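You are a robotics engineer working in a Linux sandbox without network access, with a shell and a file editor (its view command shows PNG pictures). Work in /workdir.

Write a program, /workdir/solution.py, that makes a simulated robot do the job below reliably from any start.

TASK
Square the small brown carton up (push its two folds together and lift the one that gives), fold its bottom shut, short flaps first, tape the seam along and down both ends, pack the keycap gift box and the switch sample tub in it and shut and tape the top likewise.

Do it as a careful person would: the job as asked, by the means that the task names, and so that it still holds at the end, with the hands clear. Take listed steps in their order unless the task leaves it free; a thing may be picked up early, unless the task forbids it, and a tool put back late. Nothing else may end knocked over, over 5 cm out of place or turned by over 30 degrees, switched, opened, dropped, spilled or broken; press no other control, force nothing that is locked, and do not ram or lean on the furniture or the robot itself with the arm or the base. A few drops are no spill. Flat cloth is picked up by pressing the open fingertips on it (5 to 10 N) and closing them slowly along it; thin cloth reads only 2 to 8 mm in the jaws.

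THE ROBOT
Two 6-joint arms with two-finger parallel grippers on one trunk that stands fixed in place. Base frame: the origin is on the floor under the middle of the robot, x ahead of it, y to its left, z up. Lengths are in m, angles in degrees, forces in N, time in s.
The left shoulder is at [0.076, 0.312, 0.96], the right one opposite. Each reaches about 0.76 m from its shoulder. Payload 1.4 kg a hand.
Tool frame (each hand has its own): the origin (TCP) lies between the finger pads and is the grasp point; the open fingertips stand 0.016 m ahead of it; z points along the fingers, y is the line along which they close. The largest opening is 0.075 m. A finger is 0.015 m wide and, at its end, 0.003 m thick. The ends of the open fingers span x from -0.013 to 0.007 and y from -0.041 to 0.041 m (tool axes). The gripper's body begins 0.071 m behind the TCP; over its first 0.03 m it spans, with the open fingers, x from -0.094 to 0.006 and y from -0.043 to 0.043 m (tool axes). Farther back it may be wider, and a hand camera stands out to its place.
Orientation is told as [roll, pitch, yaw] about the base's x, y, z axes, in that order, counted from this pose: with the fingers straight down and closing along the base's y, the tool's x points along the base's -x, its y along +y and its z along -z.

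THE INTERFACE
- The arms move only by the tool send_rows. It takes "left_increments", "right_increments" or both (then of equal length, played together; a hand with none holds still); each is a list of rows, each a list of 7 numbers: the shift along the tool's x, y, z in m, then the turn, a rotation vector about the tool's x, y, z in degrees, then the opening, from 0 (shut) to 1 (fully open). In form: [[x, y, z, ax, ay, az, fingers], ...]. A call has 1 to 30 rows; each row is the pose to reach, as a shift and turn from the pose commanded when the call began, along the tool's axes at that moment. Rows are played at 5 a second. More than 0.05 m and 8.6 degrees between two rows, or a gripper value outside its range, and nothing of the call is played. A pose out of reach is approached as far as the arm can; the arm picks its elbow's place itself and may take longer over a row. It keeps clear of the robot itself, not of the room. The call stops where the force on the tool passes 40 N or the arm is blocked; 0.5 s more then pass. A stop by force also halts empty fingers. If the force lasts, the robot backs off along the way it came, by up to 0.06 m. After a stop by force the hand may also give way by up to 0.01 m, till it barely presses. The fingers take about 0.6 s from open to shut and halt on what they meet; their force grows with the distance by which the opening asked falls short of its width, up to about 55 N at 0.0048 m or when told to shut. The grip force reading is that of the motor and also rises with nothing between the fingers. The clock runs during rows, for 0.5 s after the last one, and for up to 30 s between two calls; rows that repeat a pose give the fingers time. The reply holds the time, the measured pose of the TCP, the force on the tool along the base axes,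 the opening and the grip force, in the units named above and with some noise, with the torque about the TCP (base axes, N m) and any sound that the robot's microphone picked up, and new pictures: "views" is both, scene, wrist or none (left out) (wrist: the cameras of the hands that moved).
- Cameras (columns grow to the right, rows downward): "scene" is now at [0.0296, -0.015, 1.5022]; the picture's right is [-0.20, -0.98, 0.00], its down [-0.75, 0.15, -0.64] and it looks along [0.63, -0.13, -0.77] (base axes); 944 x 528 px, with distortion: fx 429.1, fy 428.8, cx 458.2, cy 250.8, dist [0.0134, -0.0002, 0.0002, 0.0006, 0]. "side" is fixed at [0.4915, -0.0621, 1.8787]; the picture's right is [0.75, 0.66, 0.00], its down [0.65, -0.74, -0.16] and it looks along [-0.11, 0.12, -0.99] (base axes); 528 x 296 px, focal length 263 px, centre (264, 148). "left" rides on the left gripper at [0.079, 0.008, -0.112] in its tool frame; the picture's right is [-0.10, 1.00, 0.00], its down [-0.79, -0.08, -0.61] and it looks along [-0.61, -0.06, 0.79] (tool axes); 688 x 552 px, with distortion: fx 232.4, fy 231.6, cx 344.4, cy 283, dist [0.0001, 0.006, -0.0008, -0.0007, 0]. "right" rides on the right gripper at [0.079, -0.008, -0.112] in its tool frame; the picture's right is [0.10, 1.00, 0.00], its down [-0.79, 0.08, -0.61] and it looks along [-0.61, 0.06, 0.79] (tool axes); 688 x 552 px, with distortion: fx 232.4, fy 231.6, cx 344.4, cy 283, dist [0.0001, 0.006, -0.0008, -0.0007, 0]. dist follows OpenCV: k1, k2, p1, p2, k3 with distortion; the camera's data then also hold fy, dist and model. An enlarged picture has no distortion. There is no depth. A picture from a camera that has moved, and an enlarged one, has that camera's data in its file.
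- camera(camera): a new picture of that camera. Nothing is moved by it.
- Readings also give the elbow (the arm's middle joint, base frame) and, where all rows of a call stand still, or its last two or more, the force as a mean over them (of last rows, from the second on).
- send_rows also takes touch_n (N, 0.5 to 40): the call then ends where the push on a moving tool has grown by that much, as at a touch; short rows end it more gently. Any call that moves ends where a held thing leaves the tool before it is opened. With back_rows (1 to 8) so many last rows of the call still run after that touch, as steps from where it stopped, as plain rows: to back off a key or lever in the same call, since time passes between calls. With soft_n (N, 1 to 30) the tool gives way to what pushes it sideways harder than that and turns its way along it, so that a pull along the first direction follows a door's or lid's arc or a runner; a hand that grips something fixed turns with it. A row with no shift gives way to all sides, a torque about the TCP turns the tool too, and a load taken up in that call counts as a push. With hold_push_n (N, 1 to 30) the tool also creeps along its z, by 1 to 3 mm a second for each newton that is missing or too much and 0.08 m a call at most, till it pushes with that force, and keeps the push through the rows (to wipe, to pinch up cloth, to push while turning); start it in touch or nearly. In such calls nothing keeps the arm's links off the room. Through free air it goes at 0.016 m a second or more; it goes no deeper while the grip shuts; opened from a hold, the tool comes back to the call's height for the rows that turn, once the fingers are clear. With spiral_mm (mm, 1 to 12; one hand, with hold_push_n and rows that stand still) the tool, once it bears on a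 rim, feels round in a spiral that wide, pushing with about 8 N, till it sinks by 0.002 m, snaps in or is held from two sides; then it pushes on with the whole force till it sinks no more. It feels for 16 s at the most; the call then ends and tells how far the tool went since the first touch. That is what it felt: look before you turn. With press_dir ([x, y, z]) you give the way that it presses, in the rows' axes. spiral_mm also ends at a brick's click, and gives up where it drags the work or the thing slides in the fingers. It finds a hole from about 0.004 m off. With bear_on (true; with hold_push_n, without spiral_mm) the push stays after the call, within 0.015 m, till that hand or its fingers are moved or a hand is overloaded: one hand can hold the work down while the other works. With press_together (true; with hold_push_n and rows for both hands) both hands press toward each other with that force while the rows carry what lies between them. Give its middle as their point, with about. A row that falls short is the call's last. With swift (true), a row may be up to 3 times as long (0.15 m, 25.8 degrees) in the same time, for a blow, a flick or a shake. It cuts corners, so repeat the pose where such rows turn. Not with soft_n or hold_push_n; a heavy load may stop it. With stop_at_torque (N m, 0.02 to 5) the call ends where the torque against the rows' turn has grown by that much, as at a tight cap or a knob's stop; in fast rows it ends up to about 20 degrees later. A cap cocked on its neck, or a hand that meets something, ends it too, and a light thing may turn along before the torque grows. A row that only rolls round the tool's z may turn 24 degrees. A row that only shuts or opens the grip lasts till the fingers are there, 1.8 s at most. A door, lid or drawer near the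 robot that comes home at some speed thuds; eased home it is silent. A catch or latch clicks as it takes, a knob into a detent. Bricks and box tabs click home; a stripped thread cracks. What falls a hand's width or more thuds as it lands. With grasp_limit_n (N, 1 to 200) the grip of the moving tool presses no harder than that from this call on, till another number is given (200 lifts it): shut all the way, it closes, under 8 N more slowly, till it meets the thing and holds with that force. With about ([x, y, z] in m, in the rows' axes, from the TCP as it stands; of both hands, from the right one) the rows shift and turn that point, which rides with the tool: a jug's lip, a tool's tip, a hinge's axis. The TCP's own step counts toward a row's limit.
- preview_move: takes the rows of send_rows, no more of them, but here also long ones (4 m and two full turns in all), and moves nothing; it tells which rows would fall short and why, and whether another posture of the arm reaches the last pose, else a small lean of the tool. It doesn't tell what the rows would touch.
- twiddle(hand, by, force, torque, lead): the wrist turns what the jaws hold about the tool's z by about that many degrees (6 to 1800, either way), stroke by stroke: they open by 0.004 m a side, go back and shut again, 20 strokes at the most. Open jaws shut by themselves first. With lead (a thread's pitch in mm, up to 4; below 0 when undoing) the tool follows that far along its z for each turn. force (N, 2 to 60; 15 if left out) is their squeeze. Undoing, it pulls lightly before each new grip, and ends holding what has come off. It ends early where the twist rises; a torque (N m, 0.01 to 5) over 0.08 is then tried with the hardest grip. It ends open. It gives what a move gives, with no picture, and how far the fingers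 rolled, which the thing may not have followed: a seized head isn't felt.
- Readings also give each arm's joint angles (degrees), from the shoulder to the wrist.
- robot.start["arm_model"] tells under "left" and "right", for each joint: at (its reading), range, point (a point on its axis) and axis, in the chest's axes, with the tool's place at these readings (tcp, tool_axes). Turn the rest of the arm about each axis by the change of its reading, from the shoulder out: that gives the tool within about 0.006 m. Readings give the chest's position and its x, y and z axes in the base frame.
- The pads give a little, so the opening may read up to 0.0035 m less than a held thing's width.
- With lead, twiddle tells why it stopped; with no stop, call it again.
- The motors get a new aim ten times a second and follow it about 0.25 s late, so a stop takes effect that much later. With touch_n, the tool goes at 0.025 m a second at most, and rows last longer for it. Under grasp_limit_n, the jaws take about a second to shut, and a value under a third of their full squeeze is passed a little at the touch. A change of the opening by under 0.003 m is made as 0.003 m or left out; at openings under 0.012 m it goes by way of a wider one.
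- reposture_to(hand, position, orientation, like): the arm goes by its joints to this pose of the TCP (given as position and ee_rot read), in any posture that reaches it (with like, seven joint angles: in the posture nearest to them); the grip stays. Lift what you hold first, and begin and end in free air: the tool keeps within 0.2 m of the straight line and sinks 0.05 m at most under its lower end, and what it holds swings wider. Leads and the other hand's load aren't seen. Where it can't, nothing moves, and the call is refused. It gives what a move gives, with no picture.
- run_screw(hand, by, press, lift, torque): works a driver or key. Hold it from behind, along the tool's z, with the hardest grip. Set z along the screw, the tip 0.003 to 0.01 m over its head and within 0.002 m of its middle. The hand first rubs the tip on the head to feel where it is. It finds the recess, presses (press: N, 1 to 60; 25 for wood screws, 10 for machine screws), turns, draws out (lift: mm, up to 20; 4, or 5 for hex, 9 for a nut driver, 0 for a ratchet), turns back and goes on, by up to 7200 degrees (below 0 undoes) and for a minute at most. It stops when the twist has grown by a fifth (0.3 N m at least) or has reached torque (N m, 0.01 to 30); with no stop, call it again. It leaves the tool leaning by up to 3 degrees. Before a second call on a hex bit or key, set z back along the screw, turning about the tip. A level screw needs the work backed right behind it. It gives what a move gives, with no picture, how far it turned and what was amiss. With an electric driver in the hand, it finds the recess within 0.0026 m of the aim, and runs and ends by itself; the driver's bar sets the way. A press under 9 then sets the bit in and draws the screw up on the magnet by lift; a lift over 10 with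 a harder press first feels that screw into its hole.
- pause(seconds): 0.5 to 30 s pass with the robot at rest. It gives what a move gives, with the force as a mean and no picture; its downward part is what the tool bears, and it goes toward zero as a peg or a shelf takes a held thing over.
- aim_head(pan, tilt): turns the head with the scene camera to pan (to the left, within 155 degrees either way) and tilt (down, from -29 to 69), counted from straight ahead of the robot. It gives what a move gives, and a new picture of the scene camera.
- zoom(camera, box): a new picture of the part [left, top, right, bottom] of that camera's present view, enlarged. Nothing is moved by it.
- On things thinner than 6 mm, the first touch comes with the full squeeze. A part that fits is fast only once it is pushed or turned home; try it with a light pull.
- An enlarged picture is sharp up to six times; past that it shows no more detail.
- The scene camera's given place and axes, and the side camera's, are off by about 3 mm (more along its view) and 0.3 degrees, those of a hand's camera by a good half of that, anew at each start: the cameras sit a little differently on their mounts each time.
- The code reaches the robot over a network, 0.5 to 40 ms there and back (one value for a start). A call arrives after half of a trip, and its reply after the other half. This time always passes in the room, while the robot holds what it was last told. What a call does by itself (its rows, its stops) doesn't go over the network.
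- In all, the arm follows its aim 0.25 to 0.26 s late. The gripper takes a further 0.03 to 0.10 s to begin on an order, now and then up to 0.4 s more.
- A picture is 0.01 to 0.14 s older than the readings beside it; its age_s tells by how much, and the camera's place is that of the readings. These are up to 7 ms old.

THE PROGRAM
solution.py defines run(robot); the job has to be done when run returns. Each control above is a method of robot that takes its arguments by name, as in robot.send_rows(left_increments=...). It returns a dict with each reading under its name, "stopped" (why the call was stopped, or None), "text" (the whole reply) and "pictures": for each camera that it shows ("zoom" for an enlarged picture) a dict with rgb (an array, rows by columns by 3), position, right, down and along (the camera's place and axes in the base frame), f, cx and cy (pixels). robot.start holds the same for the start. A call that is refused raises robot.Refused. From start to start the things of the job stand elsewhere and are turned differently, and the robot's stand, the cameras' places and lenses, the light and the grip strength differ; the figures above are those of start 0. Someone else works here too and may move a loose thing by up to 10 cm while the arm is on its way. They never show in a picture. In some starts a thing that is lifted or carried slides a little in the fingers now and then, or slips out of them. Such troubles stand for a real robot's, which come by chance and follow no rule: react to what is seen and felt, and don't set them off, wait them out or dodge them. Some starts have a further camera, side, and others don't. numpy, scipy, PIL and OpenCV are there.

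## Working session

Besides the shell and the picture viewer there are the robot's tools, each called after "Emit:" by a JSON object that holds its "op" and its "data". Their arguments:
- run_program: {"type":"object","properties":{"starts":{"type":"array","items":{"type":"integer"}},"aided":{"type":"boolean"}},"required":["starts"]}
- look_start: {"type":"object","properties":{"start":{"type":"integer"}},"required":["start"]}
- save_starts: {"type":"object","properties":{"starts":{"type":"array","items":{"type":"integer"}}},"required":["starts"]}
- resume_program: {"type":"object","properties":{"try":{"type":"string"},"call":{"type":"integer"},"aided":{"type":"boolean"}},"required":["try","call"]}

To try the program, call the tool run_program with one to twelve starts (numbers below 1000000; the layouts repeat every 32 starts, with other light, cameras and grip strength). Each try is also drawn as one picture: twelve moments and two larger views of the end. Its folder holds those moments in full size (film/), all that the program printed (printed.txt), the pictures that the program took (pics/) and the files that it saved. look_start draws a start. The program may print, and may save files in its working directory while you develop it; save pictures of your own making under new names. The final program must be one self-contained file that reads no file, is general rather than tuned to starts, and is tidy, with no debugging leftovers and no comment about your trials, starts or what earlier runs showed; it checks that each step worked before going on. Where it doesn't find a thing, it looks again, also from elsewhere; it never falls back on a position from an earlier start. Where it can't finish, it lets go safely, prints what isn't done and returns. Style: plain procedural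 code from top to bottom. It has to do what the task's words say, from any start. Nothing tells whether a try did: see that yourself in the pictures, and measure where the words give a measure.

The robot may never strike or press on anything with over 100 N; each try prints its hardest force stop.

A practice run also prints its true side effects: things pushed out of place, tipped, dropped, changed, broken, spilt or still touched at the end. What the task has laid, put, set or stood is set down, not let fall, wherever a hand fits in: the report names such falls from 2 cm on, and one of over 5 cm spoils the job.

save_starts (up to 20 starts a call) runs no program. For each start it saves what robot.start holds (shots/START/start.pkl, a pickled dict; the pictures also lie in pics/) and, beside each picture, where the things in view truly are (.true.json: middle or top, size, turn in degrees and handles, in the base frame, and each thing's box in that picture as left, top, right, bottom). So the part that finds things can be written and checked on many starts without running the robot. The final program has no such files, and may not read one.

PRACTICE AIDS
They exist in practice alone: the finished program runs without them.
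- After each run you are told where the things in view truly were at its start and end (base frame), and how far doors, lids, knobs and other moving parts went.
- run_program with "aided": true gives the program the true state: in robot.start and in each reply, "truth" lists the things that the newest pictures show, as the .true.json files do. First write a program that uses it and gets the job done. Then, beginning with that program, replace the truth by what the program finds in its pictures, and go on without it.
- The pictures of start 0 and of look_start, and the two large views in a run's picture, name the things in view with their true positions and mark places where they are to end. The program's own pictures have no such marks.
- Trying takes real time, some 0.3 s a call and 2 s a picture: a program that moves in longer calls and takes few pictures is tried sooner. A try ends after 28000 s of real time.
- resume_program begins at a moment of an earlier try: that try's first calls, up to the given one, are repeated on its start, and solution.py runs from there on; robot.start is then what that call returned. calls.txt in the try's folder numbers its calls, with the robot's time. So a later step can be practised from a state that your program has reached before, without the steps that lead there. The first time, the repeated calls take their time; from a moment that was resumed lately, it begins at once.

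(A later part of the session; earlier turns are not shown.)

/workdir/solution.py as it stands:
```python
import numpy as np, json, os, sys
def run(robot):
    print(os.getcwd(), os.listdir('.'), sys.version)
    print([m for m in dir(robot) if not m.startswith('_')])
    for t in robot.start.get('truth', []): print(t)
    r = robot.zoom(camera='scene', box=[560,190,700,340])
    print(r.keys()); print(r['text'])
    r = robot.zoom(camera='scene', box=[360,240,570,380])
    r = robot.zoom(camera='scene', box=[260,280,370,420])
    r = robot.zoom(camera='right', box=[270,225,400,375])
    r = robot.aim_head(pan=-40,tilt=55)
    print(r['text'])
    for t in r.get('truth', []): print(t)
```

View /workdir/runs/003_start0/pics/001_zoom.png

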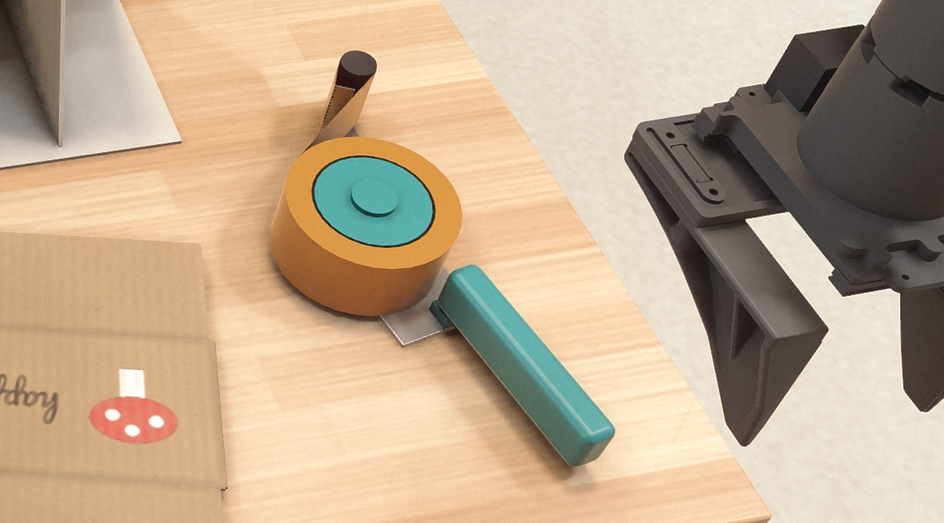

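View /workdir/runs/003_start0/pics/004_zoom.png

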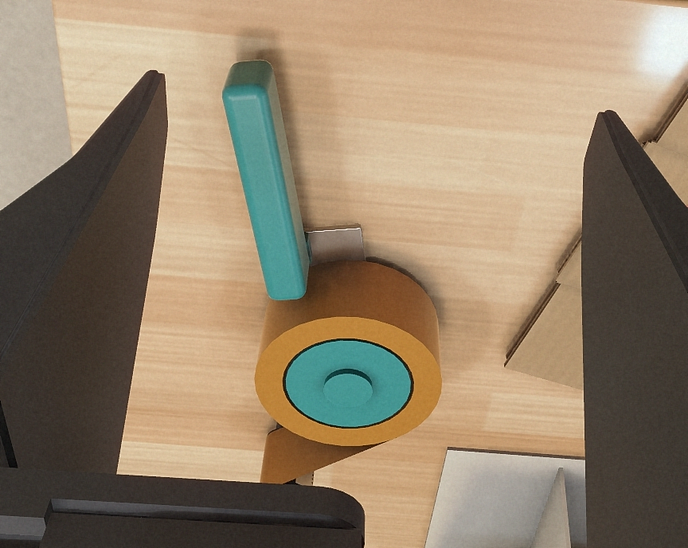

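View /workdir/runs/003_start0/pics/002_zoom.png

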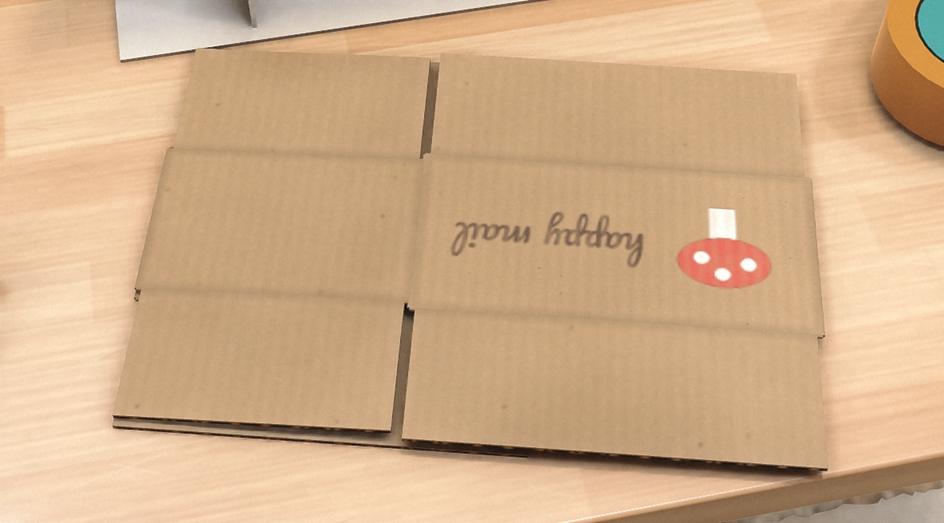

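View /workdir/runs/003_start0/film.png

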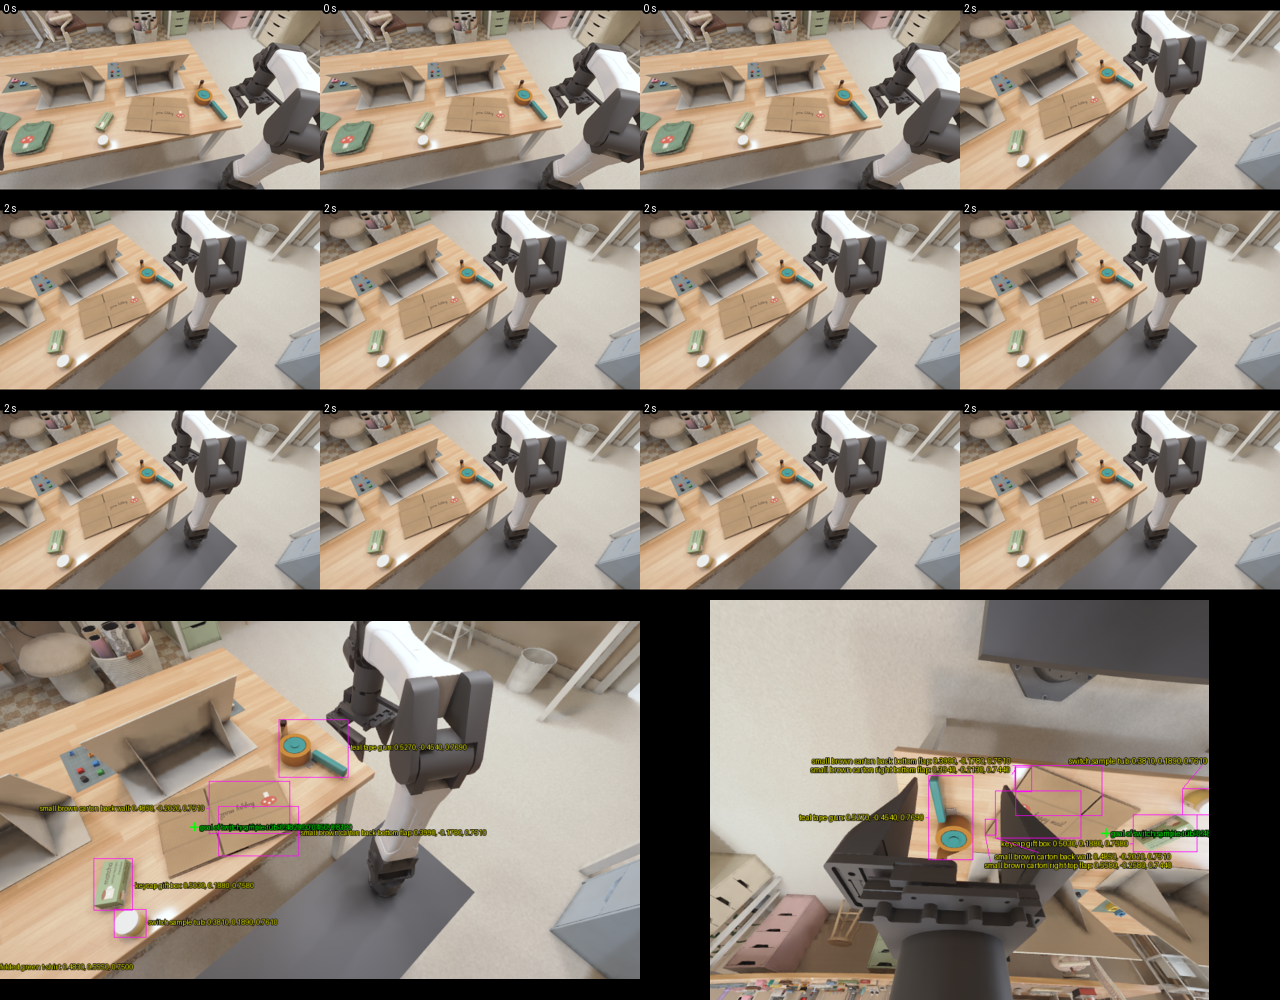

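```bash
mkdir -p /workdir/dev; cd /workdir/dev; cat > lib0.py <<'E'
import numpy as np, cv2, pickle, json, time
from scipy.spatial.transform import Rotation as Rot
np.set_printoptions(precision=4, suppress=True, linewidth=200)
R0 = np.diag([-1., 1., -1.])
HANDS = ('left', 'right')
def rotv(v): return Rot.from_rotvec(np.asarray(v, float), degrees=True).as_matrix()
def rx(a): return rotv([a,0,0])
def ry(a): return rotv([0,a,0])
def rz(a): return rotv([0,0,a])
def rpy(r,p,y): return rz(y)@ry(p)@rx(r)@R0
def to_rpy(R): return Rot.from_matrix(R@R0.T).as_euler('xyz', degrees=True)
def logr(R): return Rot.from_matrix(R).as_rotvec(degrees=True)
def unit(v): v=np.asarray(v,float); return v/np.linalg.norm(v)
def V(*a): return np.array(a,float)
def frame(z, x):
    z=unit(z); x=np.asarray(x,float); x=unit(x-z*(x@z)); return np.column_stack([x,np.cross(z,x),z])
class G: pass
S = G()
def fk(m, q, chest=V(0,0,0.96), links=False):
    R=np.eye(3); t=np.zeros(3); pts=[]; axes=[]
    for i in range(7):
        p=np.array(m['point'][i]); a=np.array(m['axis'][i])
        pts.append(R@p+t+chest); axes.append(R@a)
        if i==2: continue
        Ri=rotv(unit(a)*(q[i]-m['at'][i]))
        t=R@(p-Ri@p)+t; R=R@Ri
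    Rt=Rot.from_matrix(np.array(m['tool_axes']).T).as_matrix()
    P=R@np.array(m['tcp'])+t+chest
    if links: return P,R@Rt,np.array(pts),np.array(axes)
    return P,R@Rt
def ik(m,p,R,q0=None,it=60):
    q=np.array(m['at'] if q0 is None else q0,float); lo,hi=np.array(m['range']).T
    for k in range(it):
        P,Q,pts,ax=fk(m,q,links=True)
        e=np.r_[p-P,np.radians(logr(R@Q.T))*0.2]
        if np.linalg.norm(e)<1e-5: break
        J=np.vstack([np.cross(ax,P-pts).T,ax.T*0.2])
        d=np.degrees(J.T@np.linalg.solve(J@J.T+1e-4*np.eye(6),e))
        d*=min(1,25/max(abs(d).max(),1e-9))
        q=np.clip(q+d,lo,hi)
    P,Q=fk(m,q)
    return q,np.linalg.norm(p-P),np.linalg.norm(logr(R@Q.T))
def init(robot):
    S.robot=robot; S.r=robot.start; S.log=[]; S.n=0
    S.model=robot.start.get('arm_model')
    S.cmd={h:meas(h) for h in HANDS}; S.open={h:min(1,S.r[h+'_opening']/0.075) for h in HANDS}
    S.truth=robot.start.get('truth')
def meas(h): return np.array(S.r[h+'_position']), rpy(*S.r[h+'_ee_rot'])
def call(name, **kw):
    t0=time.time()
    r=getattr(S.robot,name)(**kw); S.n+=1
    if 'left_position' in r: S.r=r
    if r.get('truth'): S.truth=r['truth']
    S.log.append((S.n,name,kw,{k:v for k,v in r.items() if k!='pictures'},time.time()-t0))
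    return r
def save(): pickle.dump(S.log,open('log.pkl','wb'))
def show(tag,h):
    p,R=meas(h); c,C=S.cmd[h]
    print(f"[{S.n}] {tag} t={S.r['t']} {h[0]} p={p} d={(p-c)*1000} dR={logr(R@C.T).round(1)} F={S.r[h+'_wrist_force']} T={S.r[h+'_torque']} o={S.r[h+'_opening']} g={S.r[h+'_grasp_force']} q={S.r[h+'_joint angles']} stop={S.r['stopped']}")
def path(a,b,step,turn,n=None):
    (p0,Q0,o0),(p1,Q1,o1)=a,b
    w=logr(Q1@Q0.T)
    n=n or max(1,int(np.ceil(max(np.linalg.norm(p1-p0)/step,np.linalg.norm(w)/turn)-1e-9)))
    return [(p0+(p1-p0)*k/n,rotv(w*k/n)@Q0,o0+(o1-o0)*k/n) for k in range(1,n+1)]
def play(paths, **kw):
    n=max(len(v) for v in paths.values())
    paths={h:v+[v[-1]]*(n-len(v)) for h,v in paths.items()}
    for i in range(0,n,30):
        a={}
        for h,v in paths.items():
            c,C=S.cmd[h]
            a[h+'_increments']=[[*map(float,C.T@(p-c)),*map(float,logr(C.T@R)),float(np.clip(o,0,1))] for p,R,o in v[i:i+30]]
        k2=dict(kw)
        if i+30<n: k2.pop('views',None)
        r=call('send_rows',**a,**k2)
        for h,v in paths.items():
            p,R,o=v[i:i+30][-1]; S.cmd[h]=(p,R); S.open[h]=o
        if r['stopped']:
            for h in paths: S.cmd[h]=meas(h)
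            break
    return r
def line(h,p=None,R=None,o=None,step=0.03,turn=7,n=None):
    c,C=S.cmd[h]
    return path((c,C,S.open[h]),(c if p is None else np.array(p,float),C if R is None else R,S.open[h] if o is None else o),step,turn,n)
def move(h,p=None,R=None,o=None,step=0.03,turn=7,n=None,hold=0,**kw):
    P=line(h,p,R,o,step,turn,n)
    return play({h:P+[P[-1]]*hold},**kw)
def thing(name):
    for t in S.truth:
        if t['name']==name: return t
def project(pic,P):
    P=np.asarray(P,float)-pic['position']
    x=P@pic['right']/(P@pic['along']); y=P@pic['down']/(P@pic['along'])
    if 'dist' in pic and pic['dist'] is not None:
        k1,k2,p1,p2,k3=pic['dist']; r2=x*x+y*y; g=1+k1*r2+k2*r2*r2+k3*r2**3
        x,y=x*g+2*p1*x*y+p2*(r2+2*x*x),y*g+p1*(r2+2*y*y)+2*p2*x*y
    return np.stack([pic['cx']+pic['f']*x,pic['cy']+pic.get('fy',pic['f'])*y],-1)
def ray(pic,uv):
    uv=np.asarray(uv,float); x0=(uv[...,0]-pic['cx'])/pic['f']; y0=(uv[...,1]-pic['cy'])/pic.get('fy',pic['f']); x,y=x0,y0
    if 'dist' in pic and pic['dist'] is not None:
        k1,k2,p1,p2,k3=pic['dist']
        for _ in range(8):
            r2=x*x+y*y; g=1+k1*r2+k2*r2*r2+k3*r2**3
            x,y=(x0-2*p1*x*y-p2*(r2+2*x*x))/g,(y0-p1*(r2+2*y*y)-2*p2*x*y)/g
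    return x[...,None]*np.array(pic['right'])+y[...,None]*np.array(pic['down'])+np.array(pic['along'])
def onz(pic,uv,z):
    d=ray(pic,uv); p=np.array(pic['position']); return p+d*((z-p[2])/d[...,2])[...,None]
def loadpic(base):
    d=json.load(open(base+'.json')); d={k:(np.array(v) if isinstance(v,list) else v) for k,v in d.items()}
    d['rgb']=cv2.imread(base+'.png')[:,:,::-1].copy(); return d
E
cat > mk.sh <<'E'
#!/bin/bash
# usage: mk.sh file1 file2 ... -> solution.py
cd /workdir/dev; cat "$@" > ../solution.py; python3 -m py_compile ../solution.py
E
chmod +x mk.sh
cat > e1.py <<'E'
def run(robot):
    init(robot)
    try:
        r=move('right',[0.40,-0.45,0.95],rpy(0,0,0)); print(r['text']); show('a','right')
        r=move('right',[0.50,-0.45,0.90],rpy(0,15,0),views='both'); show('b','right')
        call('zoom',camera='right',box=[200,100,500,400])
        r=call('preview_move',right_increments=[[0,0,0,0,0,0,1]]); print(r['text'])
        r=call('preview_move',right_increments=[[-0.5,0,0,0,0,0,1]]); print(r['text'])
        r=move('right',[0.55,-0.47,0.89],rpy(0,20,0),views='both'); show('c','right')
        call('zoom',camera='right',box=[220,80,460,320])
        r=move('right',[0.40,-0.3,0.97],rpy(0,0,0)); show('d','right')
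        # show the hand to the head camera from several sides
        for k,(p,R) in enumerate([([0.40,-0.15,1.0],frame([0,1,0],[-1,0,0])),([0.40,-0.15,1.0],frame([0,1,0],[0,0,1])),([0.45,-0.15,0.95],frame([1,0,0],[0,0,1])),([0.45,-0.15,0.95],frame([1,0,0],[0,1,0])),([0.45,-0.15,0.95],frame([1,0,0],[0,-1,0]))]):
            print(ik(S.model['right'],np.array(p),R))
            try:
                r=call('reposture_to',hand='right',position=p,orientation=list(map(float,to_rpy(R)))); 
            except robot.Refused as e:
                print('refused',e); continue
            S.cmd['right']=(np.array(p),R); show('e','right')
            if k==0: print(r['text'])
            pic=robot.start['pictures']['scene']; u=project(pic,np.array(p)-0.07*R[:,2])
            call('zoom',camera='scene',box=[u[0]-140,u[1]-90,u[0]+140,u[1]+90])
    finally:
        save(); print([(l[1],round(l[4],1)) for l in S.log])
E
./mk.sh lib0.py e1.py
```

```text
(no output)
```

Emit:
{"op": "run_program", "data": {"starts": [0], "aided": true}}

```text
start 0: the program ran to its end; ended at 8 s after 14 calls; force stops 0; side effects: none; picture: runs/004_start0/film.png
truly, at the start (base frame, m): small brown carton middle [0.525, -0.057, 0.742], turned -105.0 degrees; keycap gift box middle [0.503, 0.188, 0.758], turned -30.0 degrees; small brown carton inside top [0.482, -0.045, 0.818], turned -105.0 degrees; switch sample tub middle [0.381, 0.189, 0.761], turned 99.0 degrees; folded green t-shirt middle [0.486, 0.564, 0.77], turned -89.0 degrees; folded green t-shirt middle [0.483, 0.555, 0.75], turned -91.0 degrees; teal tape gun middle [0.527, -0.454, 0.769], turned 11.0 degrees; small brown carton right bottom flap middle [0.394, -0.213, 0.744], turned to -0.0 degrees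 (shut 90.0, open 0.0); small brown carton back bottom flap middle [0.399, -0.178, 0.751], turned to 0.0 degrees (shut 90.0, open 0.0); small brown carton back wall middle [0.485, -0.202, 0.751], turned to 178.0 degrees (shut 90.0, open 0.0); small brown carton right top flap middle [0.558, -0.258, 0.744], turned to -0.0 degrees (shut 90.0, open 0.0)
truly, at the end (base frame, m): small brown carton middle [0.525, -0.057, 0.742], turned -105.0 degrees; keycap gift box middle [0.503, 0.188, 0.758], turned -30.0 degrees; small brown carton inside top [0.482, -0.045, 0.818], turned -105.0 degrees; switch sample tub middle [0.381, 0.189, 0.761], turned 99.0 degrees; small brown carton back bottom flap middle [0.399, -0.178, 0.751], turned to 0.0 degrees (shut 90.0, open 0.0); small brown carton back wall middle [0.485, -0.202, 0.751], turned to 178.0 degrees (shut 90.0, open 0.0); small brown carton right bottom flap middle [0.394, -0.213, 0.744], turned to -0.0 degrees (shut 90.0, open 0.0); small brown carton front bottom flap middle [0.439, -0.034, 0.742], turned to 0.0 degrees (shut 90.0, open 0.0); small brown carton back top flap middle [0.571, -0.225, 0.751], turned to 0.0 degrees (shut 90.0, open 0.0); small brown carton left bottom flap middle [0.452, -0.001, 0.748], turned to 0.0 degrees (shut 90.0, open 0.0); small brown carton left wall middle [0.534, -0.023, 0.748], turned to 2.0 degrees (shut 90.0, open 0.0); small brown carton front top flap middle [0.611, -0.081, 0.742], turned to 0.0 degrees (shut 90.0, open 0.0); small brown carton left top flap middle [0.616, -0.046, 0.748], turned to 0.0 degrees (shut 90.0, open 0.0); folded green t-shirt middle [0.486, 0.564, 0.77], turned -89.0 degrees; macro pad leaflet middle [0.771, -0.15, 0.873], turned 90.0 degrees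; folded green t-shirt middle [0.483, 0.555, 0.75], turned -91.0 degrees
truly, parts that move: small brown carton right bottom flap turns from 90 (shut) to 0 (open) degrees: -0 at the start, -0 to -0 on the way, -0 at the end; small brown carton back bottom flap turns from 90 (shut) to 0 (open) degrees: 0 at the start, 0 to 0 on the way, 0 at the end; small brown carton back wall turns from 90 (shut) to 0 (open) degrees: 178 at the start, 178 to 178 on the way, 178 at the end; small brown carton right top flap turns from 90 (shut) to 0 (open) degrees: -0 at the start, -0 to -0 on the way, -0 at the end; small brown carton back top flap turns from 90 (shut) to 0 (open) degrees: 0 at the start, 0 to 0 on the way, 0 at the end; small brown carton right wall turns from 90 (shut) to 0 (open) degrees: 2 at the start, 2 to 2 on the way, 2 at the end; small brown carton front top flap turns from 90 (shut) to 0 (open) degrees: 0 at the start, 0 to 0 on the way, 0 at the end; small brown carton front bottom flap turns from 90 (shut) to 0 (open) degrees: 0 at the start, 0 to 0 on the way, 0 at the end
3, 49.9]
[1] a t=1.6 r p=[ 0.4005 -0.4499  0.9502] d=[0.5 0.1 0.2] dR=[ 0.1 -0.3  0. ] F=[-4.6, 1.9, -1.4] T=[-0.02, -0.02, 0.03] o=0.0751 g=0.0 q=[-21.4, 31.9, 0.0, 70.4, 77.4, 89.8, -21.4] stop=None
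[2] b t=2.5 r p=[ 0.4355 -0.4496  0.9317] d=[-64.5   0.4  31.7] dR=[ -0.1 -10.    0.3] F=[-5.9, 2.4, -2.0] T=[0.03, -0.02, 0.01] o=0.0751 g=0.0 q=[-19.0, 47.3, 0.0, 50.0, 87.4, 91.7, -19.2] stop=None
every row is in reach
right hand would fall short: row 1 (row 1: joint 4 at its end (1 is at the shoulder); short by 0.497 m and 0.0 degrees; no clear posture reaches the last pose from here)
[6] c t=3.3 r p=[ 0.4368 -0.4499  0.9311] d=[-113.2   20.1   41.1] dR=[ -0.1 -15.    0.3] F=[-4.2, 0.5, -1.4] T=[0.01, -0.04, -0.01] o=0.0751 g=0.1 q=[-19.0, 47.8, 0.0, 49.3, 87.6, 91.7, -19.2] stop=None
[8] d t=5.7 r p=[ 0.2705 -0.2804  0.9692] d=[-129.5   19.6   -0.8] dR=[  0.1 -14.9   0.4] F=[1.9, -0.4, 0.9] T=[0.04, 0.0, 0.02] o=0.0751 g=0.0 q=[5.3, -17.6, 0.0, 121.1, 61.7, 91.3, 4.7] stop=None
(array([ -2.2627,  45.8567,   0.    ,  79.1936,  88.    ,   2.    , -51.5898]), np.float64(0.03825817149217193), np.float64(18.626408053663074))
refused it found no way there; nothing moved
(array([-2.642 , 46.4432,  0.    , 95.182 , 88.    ,  2.2297, 22.647 ]), np.float64(0.023401640525221167), np.float64(17.786192194907443))
refused it found no way there; nothing moved
(array([  40.1796,   49.94  ,    0.    ,  150.3353,  -88.    ,  139.864 , -118.    ]), np.float64(0.12231968110967917), np.float64(49.426015892877395))
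refused it found no way there; nothing moved
(array([ 25.3782,  25.0184,   0.    , 159.5091, -88.    , 115.3908,  90.0209]), np.float64(0.027404019451014495), np.float64(6.519664692768139))
refused it found no way there; nothing moved
(array([ 40.9398,  28.945 ,   0.    , 147.6602, -86.6069, 130.9481, -89.9979]), np.float64(2.1596651238999463e-06), np.float64(0.0014850480481519157))
[9] e t=7.5 r p=[ 0.4503 -0.1498  0.9505] d=[0.3 0.2 0.5] dR=[ 0.3 -0.1  0.2] F=[1.6, -0.4, 0.1] T=[-0.01, -0.01, 0.04] o=0.0751 g=0.1 q=[40.8, 28.9, 0.0, 147.7, -86.8, 130.7, -89.8] stop=None
[('send_rows', 0.8), ('send_rows', 2.1), ('zoom', 0.8), ('preview_move', 0.1), ('preview_move', 0.1), ('send_rows', 2.1), ('zoom', 0.7), ('send_rows', 1.0), ('reposture_to', 0.8), ('zoom', 0.9)]
```

```bash
cd /workdir; d=$(ls -d runs/* | tail -1); cut -c1-330 $d/printed.txt; ls $d/pics/*.png
```

```text
t: 1.6
left_position: [0.2517, 0.4747, 0.9998]
left_ee_rot: [0.5, -0.1, 0.3]
left_wrist_force: [0.7, -0.2, 0.4]
left_torque: [0.01, 0.01, 0.0]
left_opening: 0.0751
left_grasp_force: 0.0
left_joint angles: [-36.4, 4.4, 0.0, 95.5, 79.7, 90.3, -36.1]
left_elbow: [0.0918, 0.3241, 1.2231]
right_position: [0.4005, -0.4499, 0.9502]
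right_ee_rot: [0.1, -0.3, 0.0]
right_wrist_force: [-4.6, 1.9, -1.4]
right_torque: [-0.02, -0.02, 0.03]
right_opening: 0.0751
right_grasp_force: 0.0
right_joint angles: [-21.4, 31.9, 0.0, 70.4, 77.4, 89.8, -21.4]
right_elbow: [0.2081, -0.358, 1.1843]
right joints allow a turn about the tool's z of: [140.0, -100.0]
chest position: [0.0002, -0.0, 0.9599]
chest axes: [[1.0, 0.0, 0.0], [0.0, 1.0, 0.0], [0.0, 0.0, 1.0]]
head pan, tilt: [-11.3, 49.9]
[1] a t=1.6 r p=[ 0.4005 -0.4499  0.9502] d=[0.5 0.1 0.2] dR=[ 0.1 -0.3  0. ] F=[-4.6, 1.9, -1.4] T=[-0.02, -0.02, 0.03] o=0.0751 g=0.0 q=[-21.4, 31.9, 0.0, 70.4, 77.4, 89.8, -21.4] stop=None
[2] b t=2.5 r p=[ 0.4355 -0.4496  0.9317] d=[-64.5   0.4  31.7] dR=[ -0.1 -10.    0.3] F=[-5.9, 2.4, -2.0] T=[0.03, -0.02, 0.01] o=0.0751 g=0.0 q=[-19.0, 47.3, 0.0, 50.0, 87.4, 91.7, -19.2] stop=None
every row is in reach
right hand would fall short: row 1 (row 1: joint 4 at its end (1 is at the shoulder); short by 0.497 m and 0.0 degrees; no clear posture reaches the last pose from here)
[6] c t=3.3 r p=[ 0.4368 -0.4499  0.9311] d=[-113.2   20.1   41.1] dR=[ -0.1 -15.    0.3] F=[-4.2, 0.5, -1.4] T=[0.01, -0.04, -0.01] o=0.0751 g=0.1 q=[-19.0, 47.8, 0.0, 49.3, 87.6, 91.7, -19.2] stop=None
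[8] d t=5.7 r p=[ 0.2705 -0.2804  0.9692] d=[-129.5   19.6   -0.8] dR=[  0.1 -14.9   0.4] F=[1.9, -0.4, 0.9] T=[0.04, 0.0, 0.02] o=0.0751 g=0.0 q=[5.3, -17.6, 0.0, 121.1, 61.7, 91.3, 4.7] stop=None
(array([ -2.2627,  45.8567,   0.    ,  79.1936,  88.    ,   2.    , -51.5898]), np.float64(0.03825817149217193), np.float64(18.626408053663074))
refused it found no way there; nothing moved
(array([-2.642 , 46.4432,  0.    , 95.182 , 88.    ,  2.2297, 22.647 ]), np.float64(0.023401640525221167), np.float64(17.786192194907443))
refused it found no way there; nothing moved
(array([  40.1796,   49.94  ,    0.    ,  150.3353,  -88.    ,  139.864 , -118.    ]), np.float64(0.12231968110967917), np.float64(49.426015892877395))
refused it found no way there; nothing moved
(array([ 25.3782,  25.0184,   0.    , 159.5091, -88.    , 115.3908,  90.0209]), np.float64(0.027404019451014495), np.float64(6.519664692768139))
refused it found no way there; nothing moved
(array([ 40.9398,  28.945 ,   0.    , 147.6602, -86.6069, 130.9481, -89.9979]), np.float64(2.1596651238999463e-06), np.float64(0.0014850480481519157))
[9] e t=7.5 r p=[ 0.4503 -0.1498  0.9505] d=[0.3 0.2 0.5] dR=[ 0.3 -0.1  0.2] F=[1.6, -0.4, 0.1] T=[-0.01, -0.01, 0.04] o=0.0751 g=0.1 q=[40.8, 28.9, 0.0, 147.7, -86.8, 130.7, -89.8] stop=None
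[('send_rows', 0.8), ('send_rows', 2.1), ('zoom', 0.8), ('preview_move', 0.1), ('preview_move', 0.1), ('send_rows', 2.1), ('zoom', 0.7), ('send_rows', 1.0), ('reposture_to', 0.8), ('zoom', 0.9)]
runs/004_start0/pics/000_left.png
runs/004_start0/pics/000_right.png
runs/004_start0/pics/000_scene.png
runs/004_start0/pics/000_side.png
runs/004_start0/pics/002_right.png
runs/004_start0/pics/002_scene.png
runs/004_start0/pics/003_zoom.png
runs/004_start0/pics/006_right.png
runs/004_start0/pics/006_scene.png
runs/004_start0/pics/007_zoom.png
runs/004_start0/pics/014_zoom.png
```

```bash
cd /workdir; python3 - <<'E'
import pickle
L=pickle.load(open('runs/004_start0/log.pkl','rb'))
print(L[1][3]['text']); print(list(L[1][3].keys())); print(L[-2][3]['text'])
E
```

```text
t: 2.5
left_position: [0.2517, 0.4747, 0.9998]
left_ee_rot: [0.5, -0.1, 0.3]
left_wrist_force: [-1.0, 0.6, 0.7]
left_torque: [0.01, -0.02, -0.01]
left_opening: 0.0751
left_grasp_force: 0.1
left_joint angles: [-36.4, 4.4, 0.0, 95.5, 79.7, 90.3, -36.1]
left_elbow: [0.0918, 0.3241, 1.2231]
right_position: [0.4355, -0.4496, 0.9317]
right_ee_rot: [-0.1, 5.0, 0.3]
right_wrist_force: [-5.9, 2.4, -2.0]
right_torque: [0.03, -0.02, 0.01]
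right_opening: 0.0751
right_grasp_force: 0.0
right_joint angles: [-19.0, 47.3, 0.0, 50.0, 87.4, 91.7, -19.2]
right_elbow: [0.2621, -0.3698, 1.139]
right hand out of reach, approached as far as the arm can: row 2 (row 2: joint 4 at its end (1 is at the shoulder); short by 0.016 m and 2.0 degrees)
right joints allow a turn about the tool's z of: [140.0, -100.0]
chest position: [0.0002, -0.0, 0.9599]
chest axes: [[1.0, 0.0, 0.0], [0.0, 1.0, 0.0], [0.0, 0.0, 1.0]]
head pan, tilt: [-11.3, 49.9]
['stopped', 'text', 't', 'left_position', 'left_ee_rot', 'left_wrist_force', 'left_torque', 'left_opening', 'left_grasp_force', 'left_joint angles', 'left_elbow', 'right_position', 'right_ee_rot', 'right_wrist_force', 'right_torque', 'right_opening', 'right_grasp_force', 'right_joint angles', 'right_elbow', 'right hand out of reach, approached as far as the arm can', "right joints allow a turn about the tool's z of", 'chest position', 'chest axes', 'head pan, tilt', 'truth']
t: 7.5
left_position: [0.2516, 0.4747, 0.9998]
left_ee_rot: [0.5, -0.1, 0.3]
left_wrist_force: [0.1, -0.1, 0.0]
left_torque: [-0.02, 0.05, 0.01]
left_opening: 0.0751
left_grasp_force: 0.1
left_joint angles: [-36.4, 4.4, 0.0, 95.5, 79.7, 90.3, -36.1]
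left_elbow: [0.0918, 0.3241, 1.2231]
right_position: [0.4503, -0.1498, 0.9505]
right_ee_rot: [-90.1, -0.3, 90.2]
right_wrist_force: [1.6, -0.4, 0.1]
right_torque: [-0.01, -0.01, 0.04]
right_opening: 0.0751
right_grasp_force: 0.1
right_joint angles: [40.8, 28.9, 0.0, 147.7, -86.8, 130.7, -89.8]
right_elbow: [0.1721, -0.204, 1.191]
chest position: [0.0002, -0.0, 0.9599]
chest axes: [[1.0, 0.0, 0.0], [0.0, 1.0, 0.0], [0.0, 0.0, 1.0]]
head pan, tilt: [-11.3, 49.9]
```

View /workdir/runs/004_start0/pics/014_zoom.png

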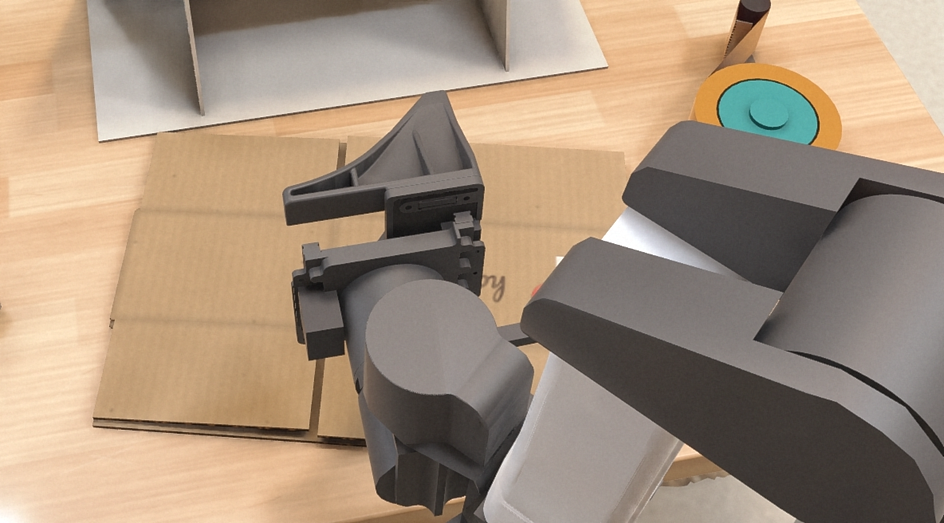

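```bash
cd /workdir/dev; cat > off.py <<'E'
from lib0 import *
st=pickle.load(open('/workdir/shots/0/start.pkl','rb')); M=st['arm_model']
E
python3 - <<'E'
from off import *
m=M['right']
P,R,pts,ax=fk(m,[0,0,0,90,0,90,0],links=True); print(P,R,pts,ax,sep='\n')
P,R,pts,ax=fk(M['left'],[0,0,0,90,0,90,0],links=True); print(P,R,pts,ax,sep='\n')
# planar map
res={}
for a in np.arange(-88,118.1,1):
  for b in np.arange(2,175.1,1):
    pass
P0,R0_,pts,ax=fk(m,[0,0,0,90,0,90,0],links=True)
s=pts[1][[0,2]]; e=pts[3][[0,2]]; w=pts[4][[0,2]]; t=P0[[0,2]]
def rot(v,a): a=np.radians(a); return np.stack([v[0]*np.cos(a)+v[1]*np.sin(a),-v[0]*np.sin(a)+v[1]*np.cos(a)],-1)
print('z\\r',*[f'{r:9.2f}' for r in np.arange(0.2,0.71,0.05)])
for z in [0.75,0.80,0.85,0.90,0.95,1.0,1.05,1.1,1.15,1.2]:
    row=[]
    for r in np.arange(0.2,0.71,0.05):
        ok=[]
        for ph in range(-40,141,2):
            A=90-ph # sum of pitch relative to horizontal
            W=np.array([0.06+r,z])-rot(t-w,A)
            d=np.linalg.norm(W-s); l1=np.linalg.norm(e-s); l2=np.linalg.norm(w-e)
            if d>=l1+l2 or d<=abs(l1-l2): continue
            th=np.degrees(np.arctan2((W-s)[1],(W-s)[0]))+np.degrees(np.arccos((l1*l1+d*d-l2*l2)/(2*l1*d)))
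            q2=90-th; E_=s+rot(e-s,q2)
            f=np.degrees(np.arctan2((w-e)[1],(w-e)[0]))-np.degrees(np.arctan2((W-E_)[1],(W-E_)[0]))
            f=(f+180)%360-180
            q4=f-q2+90; q5=A-f
            if -88<q2<118 and 2<q4<175 and abs(q5)<88: ok.append(ph)
        row.append(f'{min(ok):4d}:{max(ok):<4d}' if ok else '    -    ')
    print(f'{z:.2f}',*row)
E
```

```text
[ 0.5653 -0.2999  1.24  ]
[[ 0.     -0.0002  1.    ]
 [-0.0001  1.      0.0002]
 [-1.     -0.0001  0.    ]]
[[ 0.06   -0.3     0.9191]
 [ 0.08   -0.2999  0.96  ]
 [ 0.08   -0.2999  0.96  ]
 [ 0.08   -0.2999  1.224 ]
 [ 0.325  -0.3     1.284 ]
 [ 0.3989 -0.3     1.3235]
 [ 0.4343 -0.3     1.284 ]]
[[ 0.      0.      1.    ]
 [-0.0001  1.      0.    ]
 [ 0.      0.      0.    ]
 [-0.0001  1.      0.    ]
 [-0.0001  1.      0.    ]
 [ 0.0001  0.     -1.    ]
 [ 1.      0.0002  0.    ]]
[0.5653 0.3    1.24  ]
[[-0.0001  0.0001  1.    ]
 [-0.0001  1.     -0.0001]
 [-1.     -0.0001 -0.0001]]
[[0.06   0.3    0.9191]
 [0.08   0.2999 0.96  ]
 [0.08   0.2999 0.96  ]
 [0.08   0.2999 1.224 ]
 [0.325  0.2999 1.284 ]
 [0.399  0.3    1.3235]
 [0.4343 0.3    1.2839]]
[[ 0.      0.     -1.    ]
 [ 0.0001  1.      0.    ]
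 [ 0.      0.      0.    ]
 [ 0.0001  1.      0.    ]
 [ 0.0001  1.     -0.    ]
 [ 0.0001 -0.      1.    ]
 [-1.      0.0001  0.0002]]
z\r      0.20      0.25      0.30      0.35      0.40      0.45      0.50      0.55      0.60      0.65      0.70
0.75  -40:32    -40:46    -40:56    -30:62    -20:68    -10:72      4:78     14:84     26:92     40:102    54:112 
0.80  -40:38    -40:48    -38:62    -28:68    -18:72     -8:76      4:82     16:88     28:94     40:104    54:120 
0.85  -40:48    -40:54    -32:64    -22:74    -14:78     -4:82      6:86     18:92     30:98     42:106    54:128 
0.90  -40:64    -32:64    -24:72    -16:82     -8:86      0:88     10:92     22:96     34:102    44:108    58:134 
0.95  -26:70    -20:76    -14:80     -8:92     -2:92      6:94     16:98     26:102    38:106    48:112    60:138 
1.00  -10:76     -8:88     -4:90      0:100     6:100    14:102    22:104    32:106    42:112    54:118    66:130 
1.05    6:84      6:100     6:102    10:108    14:108    22:108    30:110    40:112    48:116    60:122    70:140 
1.10   20:94     18:112    18:116    20:116    24:114    30:114    38:116    46:118    56:122    66:130    78:140 
1.15   32:106    30:124    28:128    30:124    34:122    38:122    46:122    54:126    64:130    72:136    84:140 
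1.20   42:138    40:140    38:134    40:130    44:130    50:128    56:130    64:132    72:136    80:140    94:140 
```

```bash
cd /workdir/dev; cat >> lib0.py <<'E'
def reach(h,P,verbose=True):
    q=np.array(S.r[h+'_joint angles']); worst=0
    for i,(p,R,o) in enumerate(P):
        q,e,a=ik(S.model[h],p,R,q)
        if e>0.002 or a>1:
            if verbose: print('UNREACH',h,i,len(P),p,to_rpy(R).round(),q.round(),round(e,4),round(a,1))
            return False
    return True
_play=play
def play(paths,**kw):
    for h,P in paths.items(): reach(h,P)
    r=_play(paths,**kw)
    for l in r['text'].split('\n'):
        if not any(l.startswith(k) for k in ('t:','left_','right_','chest','head pan','right joints','left joints')): print('   >>',l[:300])
    for h in paths:
        if h+' hand out of reach' in r['text']: S.cmd[h]=meas(h)
    return r
def zoom_at(cam,pic,P,half):
    u=project(pic,P); H,W=pic['rgb'].shape[:2]; hy=half*H/W
    x=np.clip(u[0],half,W-half); y=np.clip(u[1],hy,H-hy)
    return call('zoom',camera=cam,box=[float(x-half),float(y-hy),float(x+half),float(y+hy)])['pictures']['zoom']
E
cat > e1.py <<'E'
def run(robot):
    init(robot)
    try:
        g=thing('teal tape gun'); c=np.array(g['centre']); u=rz(g['yaw'])@V(1,0,0)
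        tip=c+0.13*u
        move('right',[0.25,-0.55,0.97],rpy(0,-10,-30))
        pic=call('aim_head',pan=-40,tilt=45)['pictures']['scene']
        zoom_at('scene',pic,c,120); zoom_at('scene',pic,tip,50)
        # camera on the far side, looking back
        for k,(p,R) in enumerate([(c+V(-0.03,0.07,0.13),rpy(0,-20,0)@rz(0)),(tip+V(-0.09,0.0,0.10),rpy(0,-35,0)),(tip+V(-0.05,0.0,0.10),rpy(0,-35,0)@rz(90)),(tip+V(-0.05,0.0,0.10),rpy(0,-35,0)@rz(-90))]):
            r=move('right',p,R,views='wrist'); show('v','right')
            zoom_at('right',r['pictures']['right'],tip,110)
    finally:
        save()
E
./mk.sh lib0.py e1.py
```

```text
(no output)
```

Emit:
{"op": "run_program", "data": {"starts": [3], "aided": true}}

```text
start 3: the program ran to its end; ended at 16 s after 12 calls; force stops 0; side effects: none; picture: runs/005_start3/film.png
truly, at the start (base frame, m): small brown carton middle [0.407, -0.033, 0.742], turned -95.0 degrees; keycap gift box middle [0.382, 0.204, 0.758], turned -169.0 degrees; small brown carton inside top [0.363, -0.029, 0.818], turned -95.0 degrees; switch sample tub middle [0.513, 0.301, 0.761], turned 41.0 degrees; folded green t-shirt middle [0.386, 0.564, 0.77], turned -89.0 degrees; folded green t-shirt middle [0.383, 0.555, 0.75], turned -91.0 degrees; teal tape gun middle [0.473, -0.458, 0.769], turned -2.0 degrees; small brown carton right bottom flap middle [0.306, -0.21, 0.744], turned to -0.0 degrees (shut 90.0, open 0.0); small brown carton right wall middle [0.391, -0.218, 0.744], turned to 2.0 degrees (shut 90.0, open 0.0); small brown carton back bottom flap middle [0.306, -0.175, 0.751], turned to 0.0 degrees (shut 90.0, open 0.0); small brown carton back wall middle [0.394, -0.183, 0.751],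 turned to 178.0 degrees (shut 90.0, open 0.0); small brown carton back top flap middle [0.483, -0.19, 0.751], turned to 0.0 degrees (shut 90.0, open 0.0)
truly, at the end (base frame, m): small brown carton middle [0.407, -0.033, 0.742], turned -95.0 degrees; keycap gift box middle [0.382, 0.204, 0.758], turned -169.0 degrees; small brown carton inside top [0.363, -0.029, 0.818], turned -95.0 degrees; switch sample tub middle [0.513, 0.301, 0.761], turned 41.0 degrees; teal tape gun middle [0.473, -0.458, 0.769], turned -2.0 degrees; folded green t-shirt middle [0.386, 0.564, 0.77], turned -89.0 degrees; small brown carton back top flap middle [0.483, -0.19, 0.751], turned to 0.0 degrees (shut 90.0, open 0.0); folded green t-shirt middle [0.383, 0.555, 0.75], turned -91.0 degrees; small brown carton right wall middle [0.391, -0.218, 0.744], turned to 2.0 degrees (shut 90.0, open 0.0); switch plate middle [0.837, -0.335, 0.755], turned 90.0 degrees; small brown carton back wall middle [0.394, -0.183, 0.751], turned to 178.0 degrees (shut 90.0, open 0.0); macro pad leaflet middle [0.671, -0.15, 0.873], turned 90.0 degrees; small brown carton right bottom flap middle [0.306, -0.21, 0.744], turned to -0.0 degrees (shut 90.0, open 0.0); plate rest middle [0.88, -0.335, 0.746], turned 90.0 degrees; small brown carton back bottom flap middle [0.306, -0.175, 0.751], turned to 0.0 degrees (shut 90.0, open 0.0); circuit board middle [0.92, -0.335, 0.766], turned 90.0 degrees
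truly, parts that move: small brown carton right bottom flap turns from 90 (shut) to 0 (open) degrees: -0 at the start, -0 to -0 on the way, -0 at the end; small brown carton right wall turns from 90 (shut) to 0 (open) degrees: 2 at the start, 2 to 2 on the way, 2 at the end; small brown carton back bottom flap turns from 90 (shut) to 0 (open) degrees: 0 at the start, 0 to 0 on the way, 0 at the end; small brown carton back wall turns from 90 (shut) to 0 (open) degrees: 178 at the start, 178 to 178 on the way, 178 at the end; small brown carton back top flap turns from 90 (shut) to 0 (open) degrees: 0 at the start, 0 to 0 on the way, 0 at the end; small brown carton right top flap turns from 90 (shut) to 0 (open) degrees: -0 at the start, -0 to -0 on the way, -0 at the end; small brown carton front top flap turns from 90 (shut) to 0 (open) degrees: 0 at the start, 0 to 0 on the way, 0 at the end; small brown carton front bottom flap turns from 90 (shut) to 0 (open) degrees: 0 at the start, 0 to 0 on the way, 0 at the end
[5] v t=5.6 r p=[ 0.4424 -0.3869  0.8993] d=[-0.6  1.1  0.3] dR=[-0.  -0.1  0. ] F=[-4.4, 2.6, -1.0] T=[0.06, -0.08, 0.01] o=0.0751 g=0.1 q=[-13.4, 19.7, 0.0, 99.7, 41.0, 85.4, -12.5] stop=None
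[7] v t=6.9 r p=[ 0.5126 -0.4624  0.8691] d=[-0.3208  0.1369  0.1   ] dR=[-0.2  0.1 -0.3] F=[-0.7, -0.1, 2.8] T=[0.02, 0.09, -0.02] o=0.0751 g=0.1 q=[-22.3, 30.0, 0.0, 96.1, 21.0, 77.8, -18.4] stop=None
[9] v t=10.1 r p=[ 0.553  -0.4613  0.8694] d=[0.0792 1.2369 0.4   ] dR=[-0.3 -0.   0.2] F=[0.1, 0.0, 0.0] T=[0.01, -0.05, 0.01] o=0.0751 g=0.0 q=[-27.3, 36.8, 0.0, 91.1, 20.2, 74.9, 66.8] stop=None
[11] v t=15.8 r p=[ 0.5525 -0.4614  0.8678] d=[-0.4208  1.1369 -1.2   ] dR=[0.2 0.2 0. ] F=[-2.8, 0.6, -0.2] T=[-0.03, -0.03, 0.0] o=0.0751 g=0.0 q=[-16.5, 30.2, 0.0, 102.4, 13.7, 80.6, -103.5] stop=None
```

```bash
cd /workdir; cat > dev/mont.py <<'E'
import sys,glob,os
from PIL import Image, ImageDraw
# usage: mont.py run|last cols width pattern...
run=sys.argv[1]
d=sorted(glob.glob('/workdir/runs/*'),key=lambda s:int(os.path.basename(s).split('_')[0]))
d=d[-1] if run=='last' else [x for x in d if int(os.path.basename(x).split('_')[0])==int(run)][0]
cols=int(sys.argv[2]); w=int(sys.argv[3]); fs=[]
for p in sys.argv[4:]:
    fs+=sorted(glob.glob(d+'/'+(p if '/' in p else 'pics/'+p+'*.png')))
ims=[Image.open(f).convert('RGB') for f in fs]
ims=[i.resize((w,int(i.height*w/i.width)),Image.LANCZOS) for i in ims]
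rows=[ims[i:i+cols] for i in range(0,len(ims),cols)]
W=Image.new('RGB',(w*cols,sum(max(i.height for i in r) for r in rows))); y=0; k=0
for r in rows:
    for j,i in enumerate(r):
        D=ImageDraw.Draw(i); D.rectangle([0,0,90,12],fill=(0,0,0)); D.text((2,0),os.path.basename(fs[k])[:-4],fill=(255,255,0)); k+=1
        W.paste(i,(j*w,y))
    y+=max(i.height for i in r)
W.save('/workdir/tmp/m.jpg',quality=88); print(d,len(fs),W.size)
E
python3 dev/mont.py last 2 700 '*zoom'
```

```text
/workdir/runs/005_start3 6 (1400, 1501)
```

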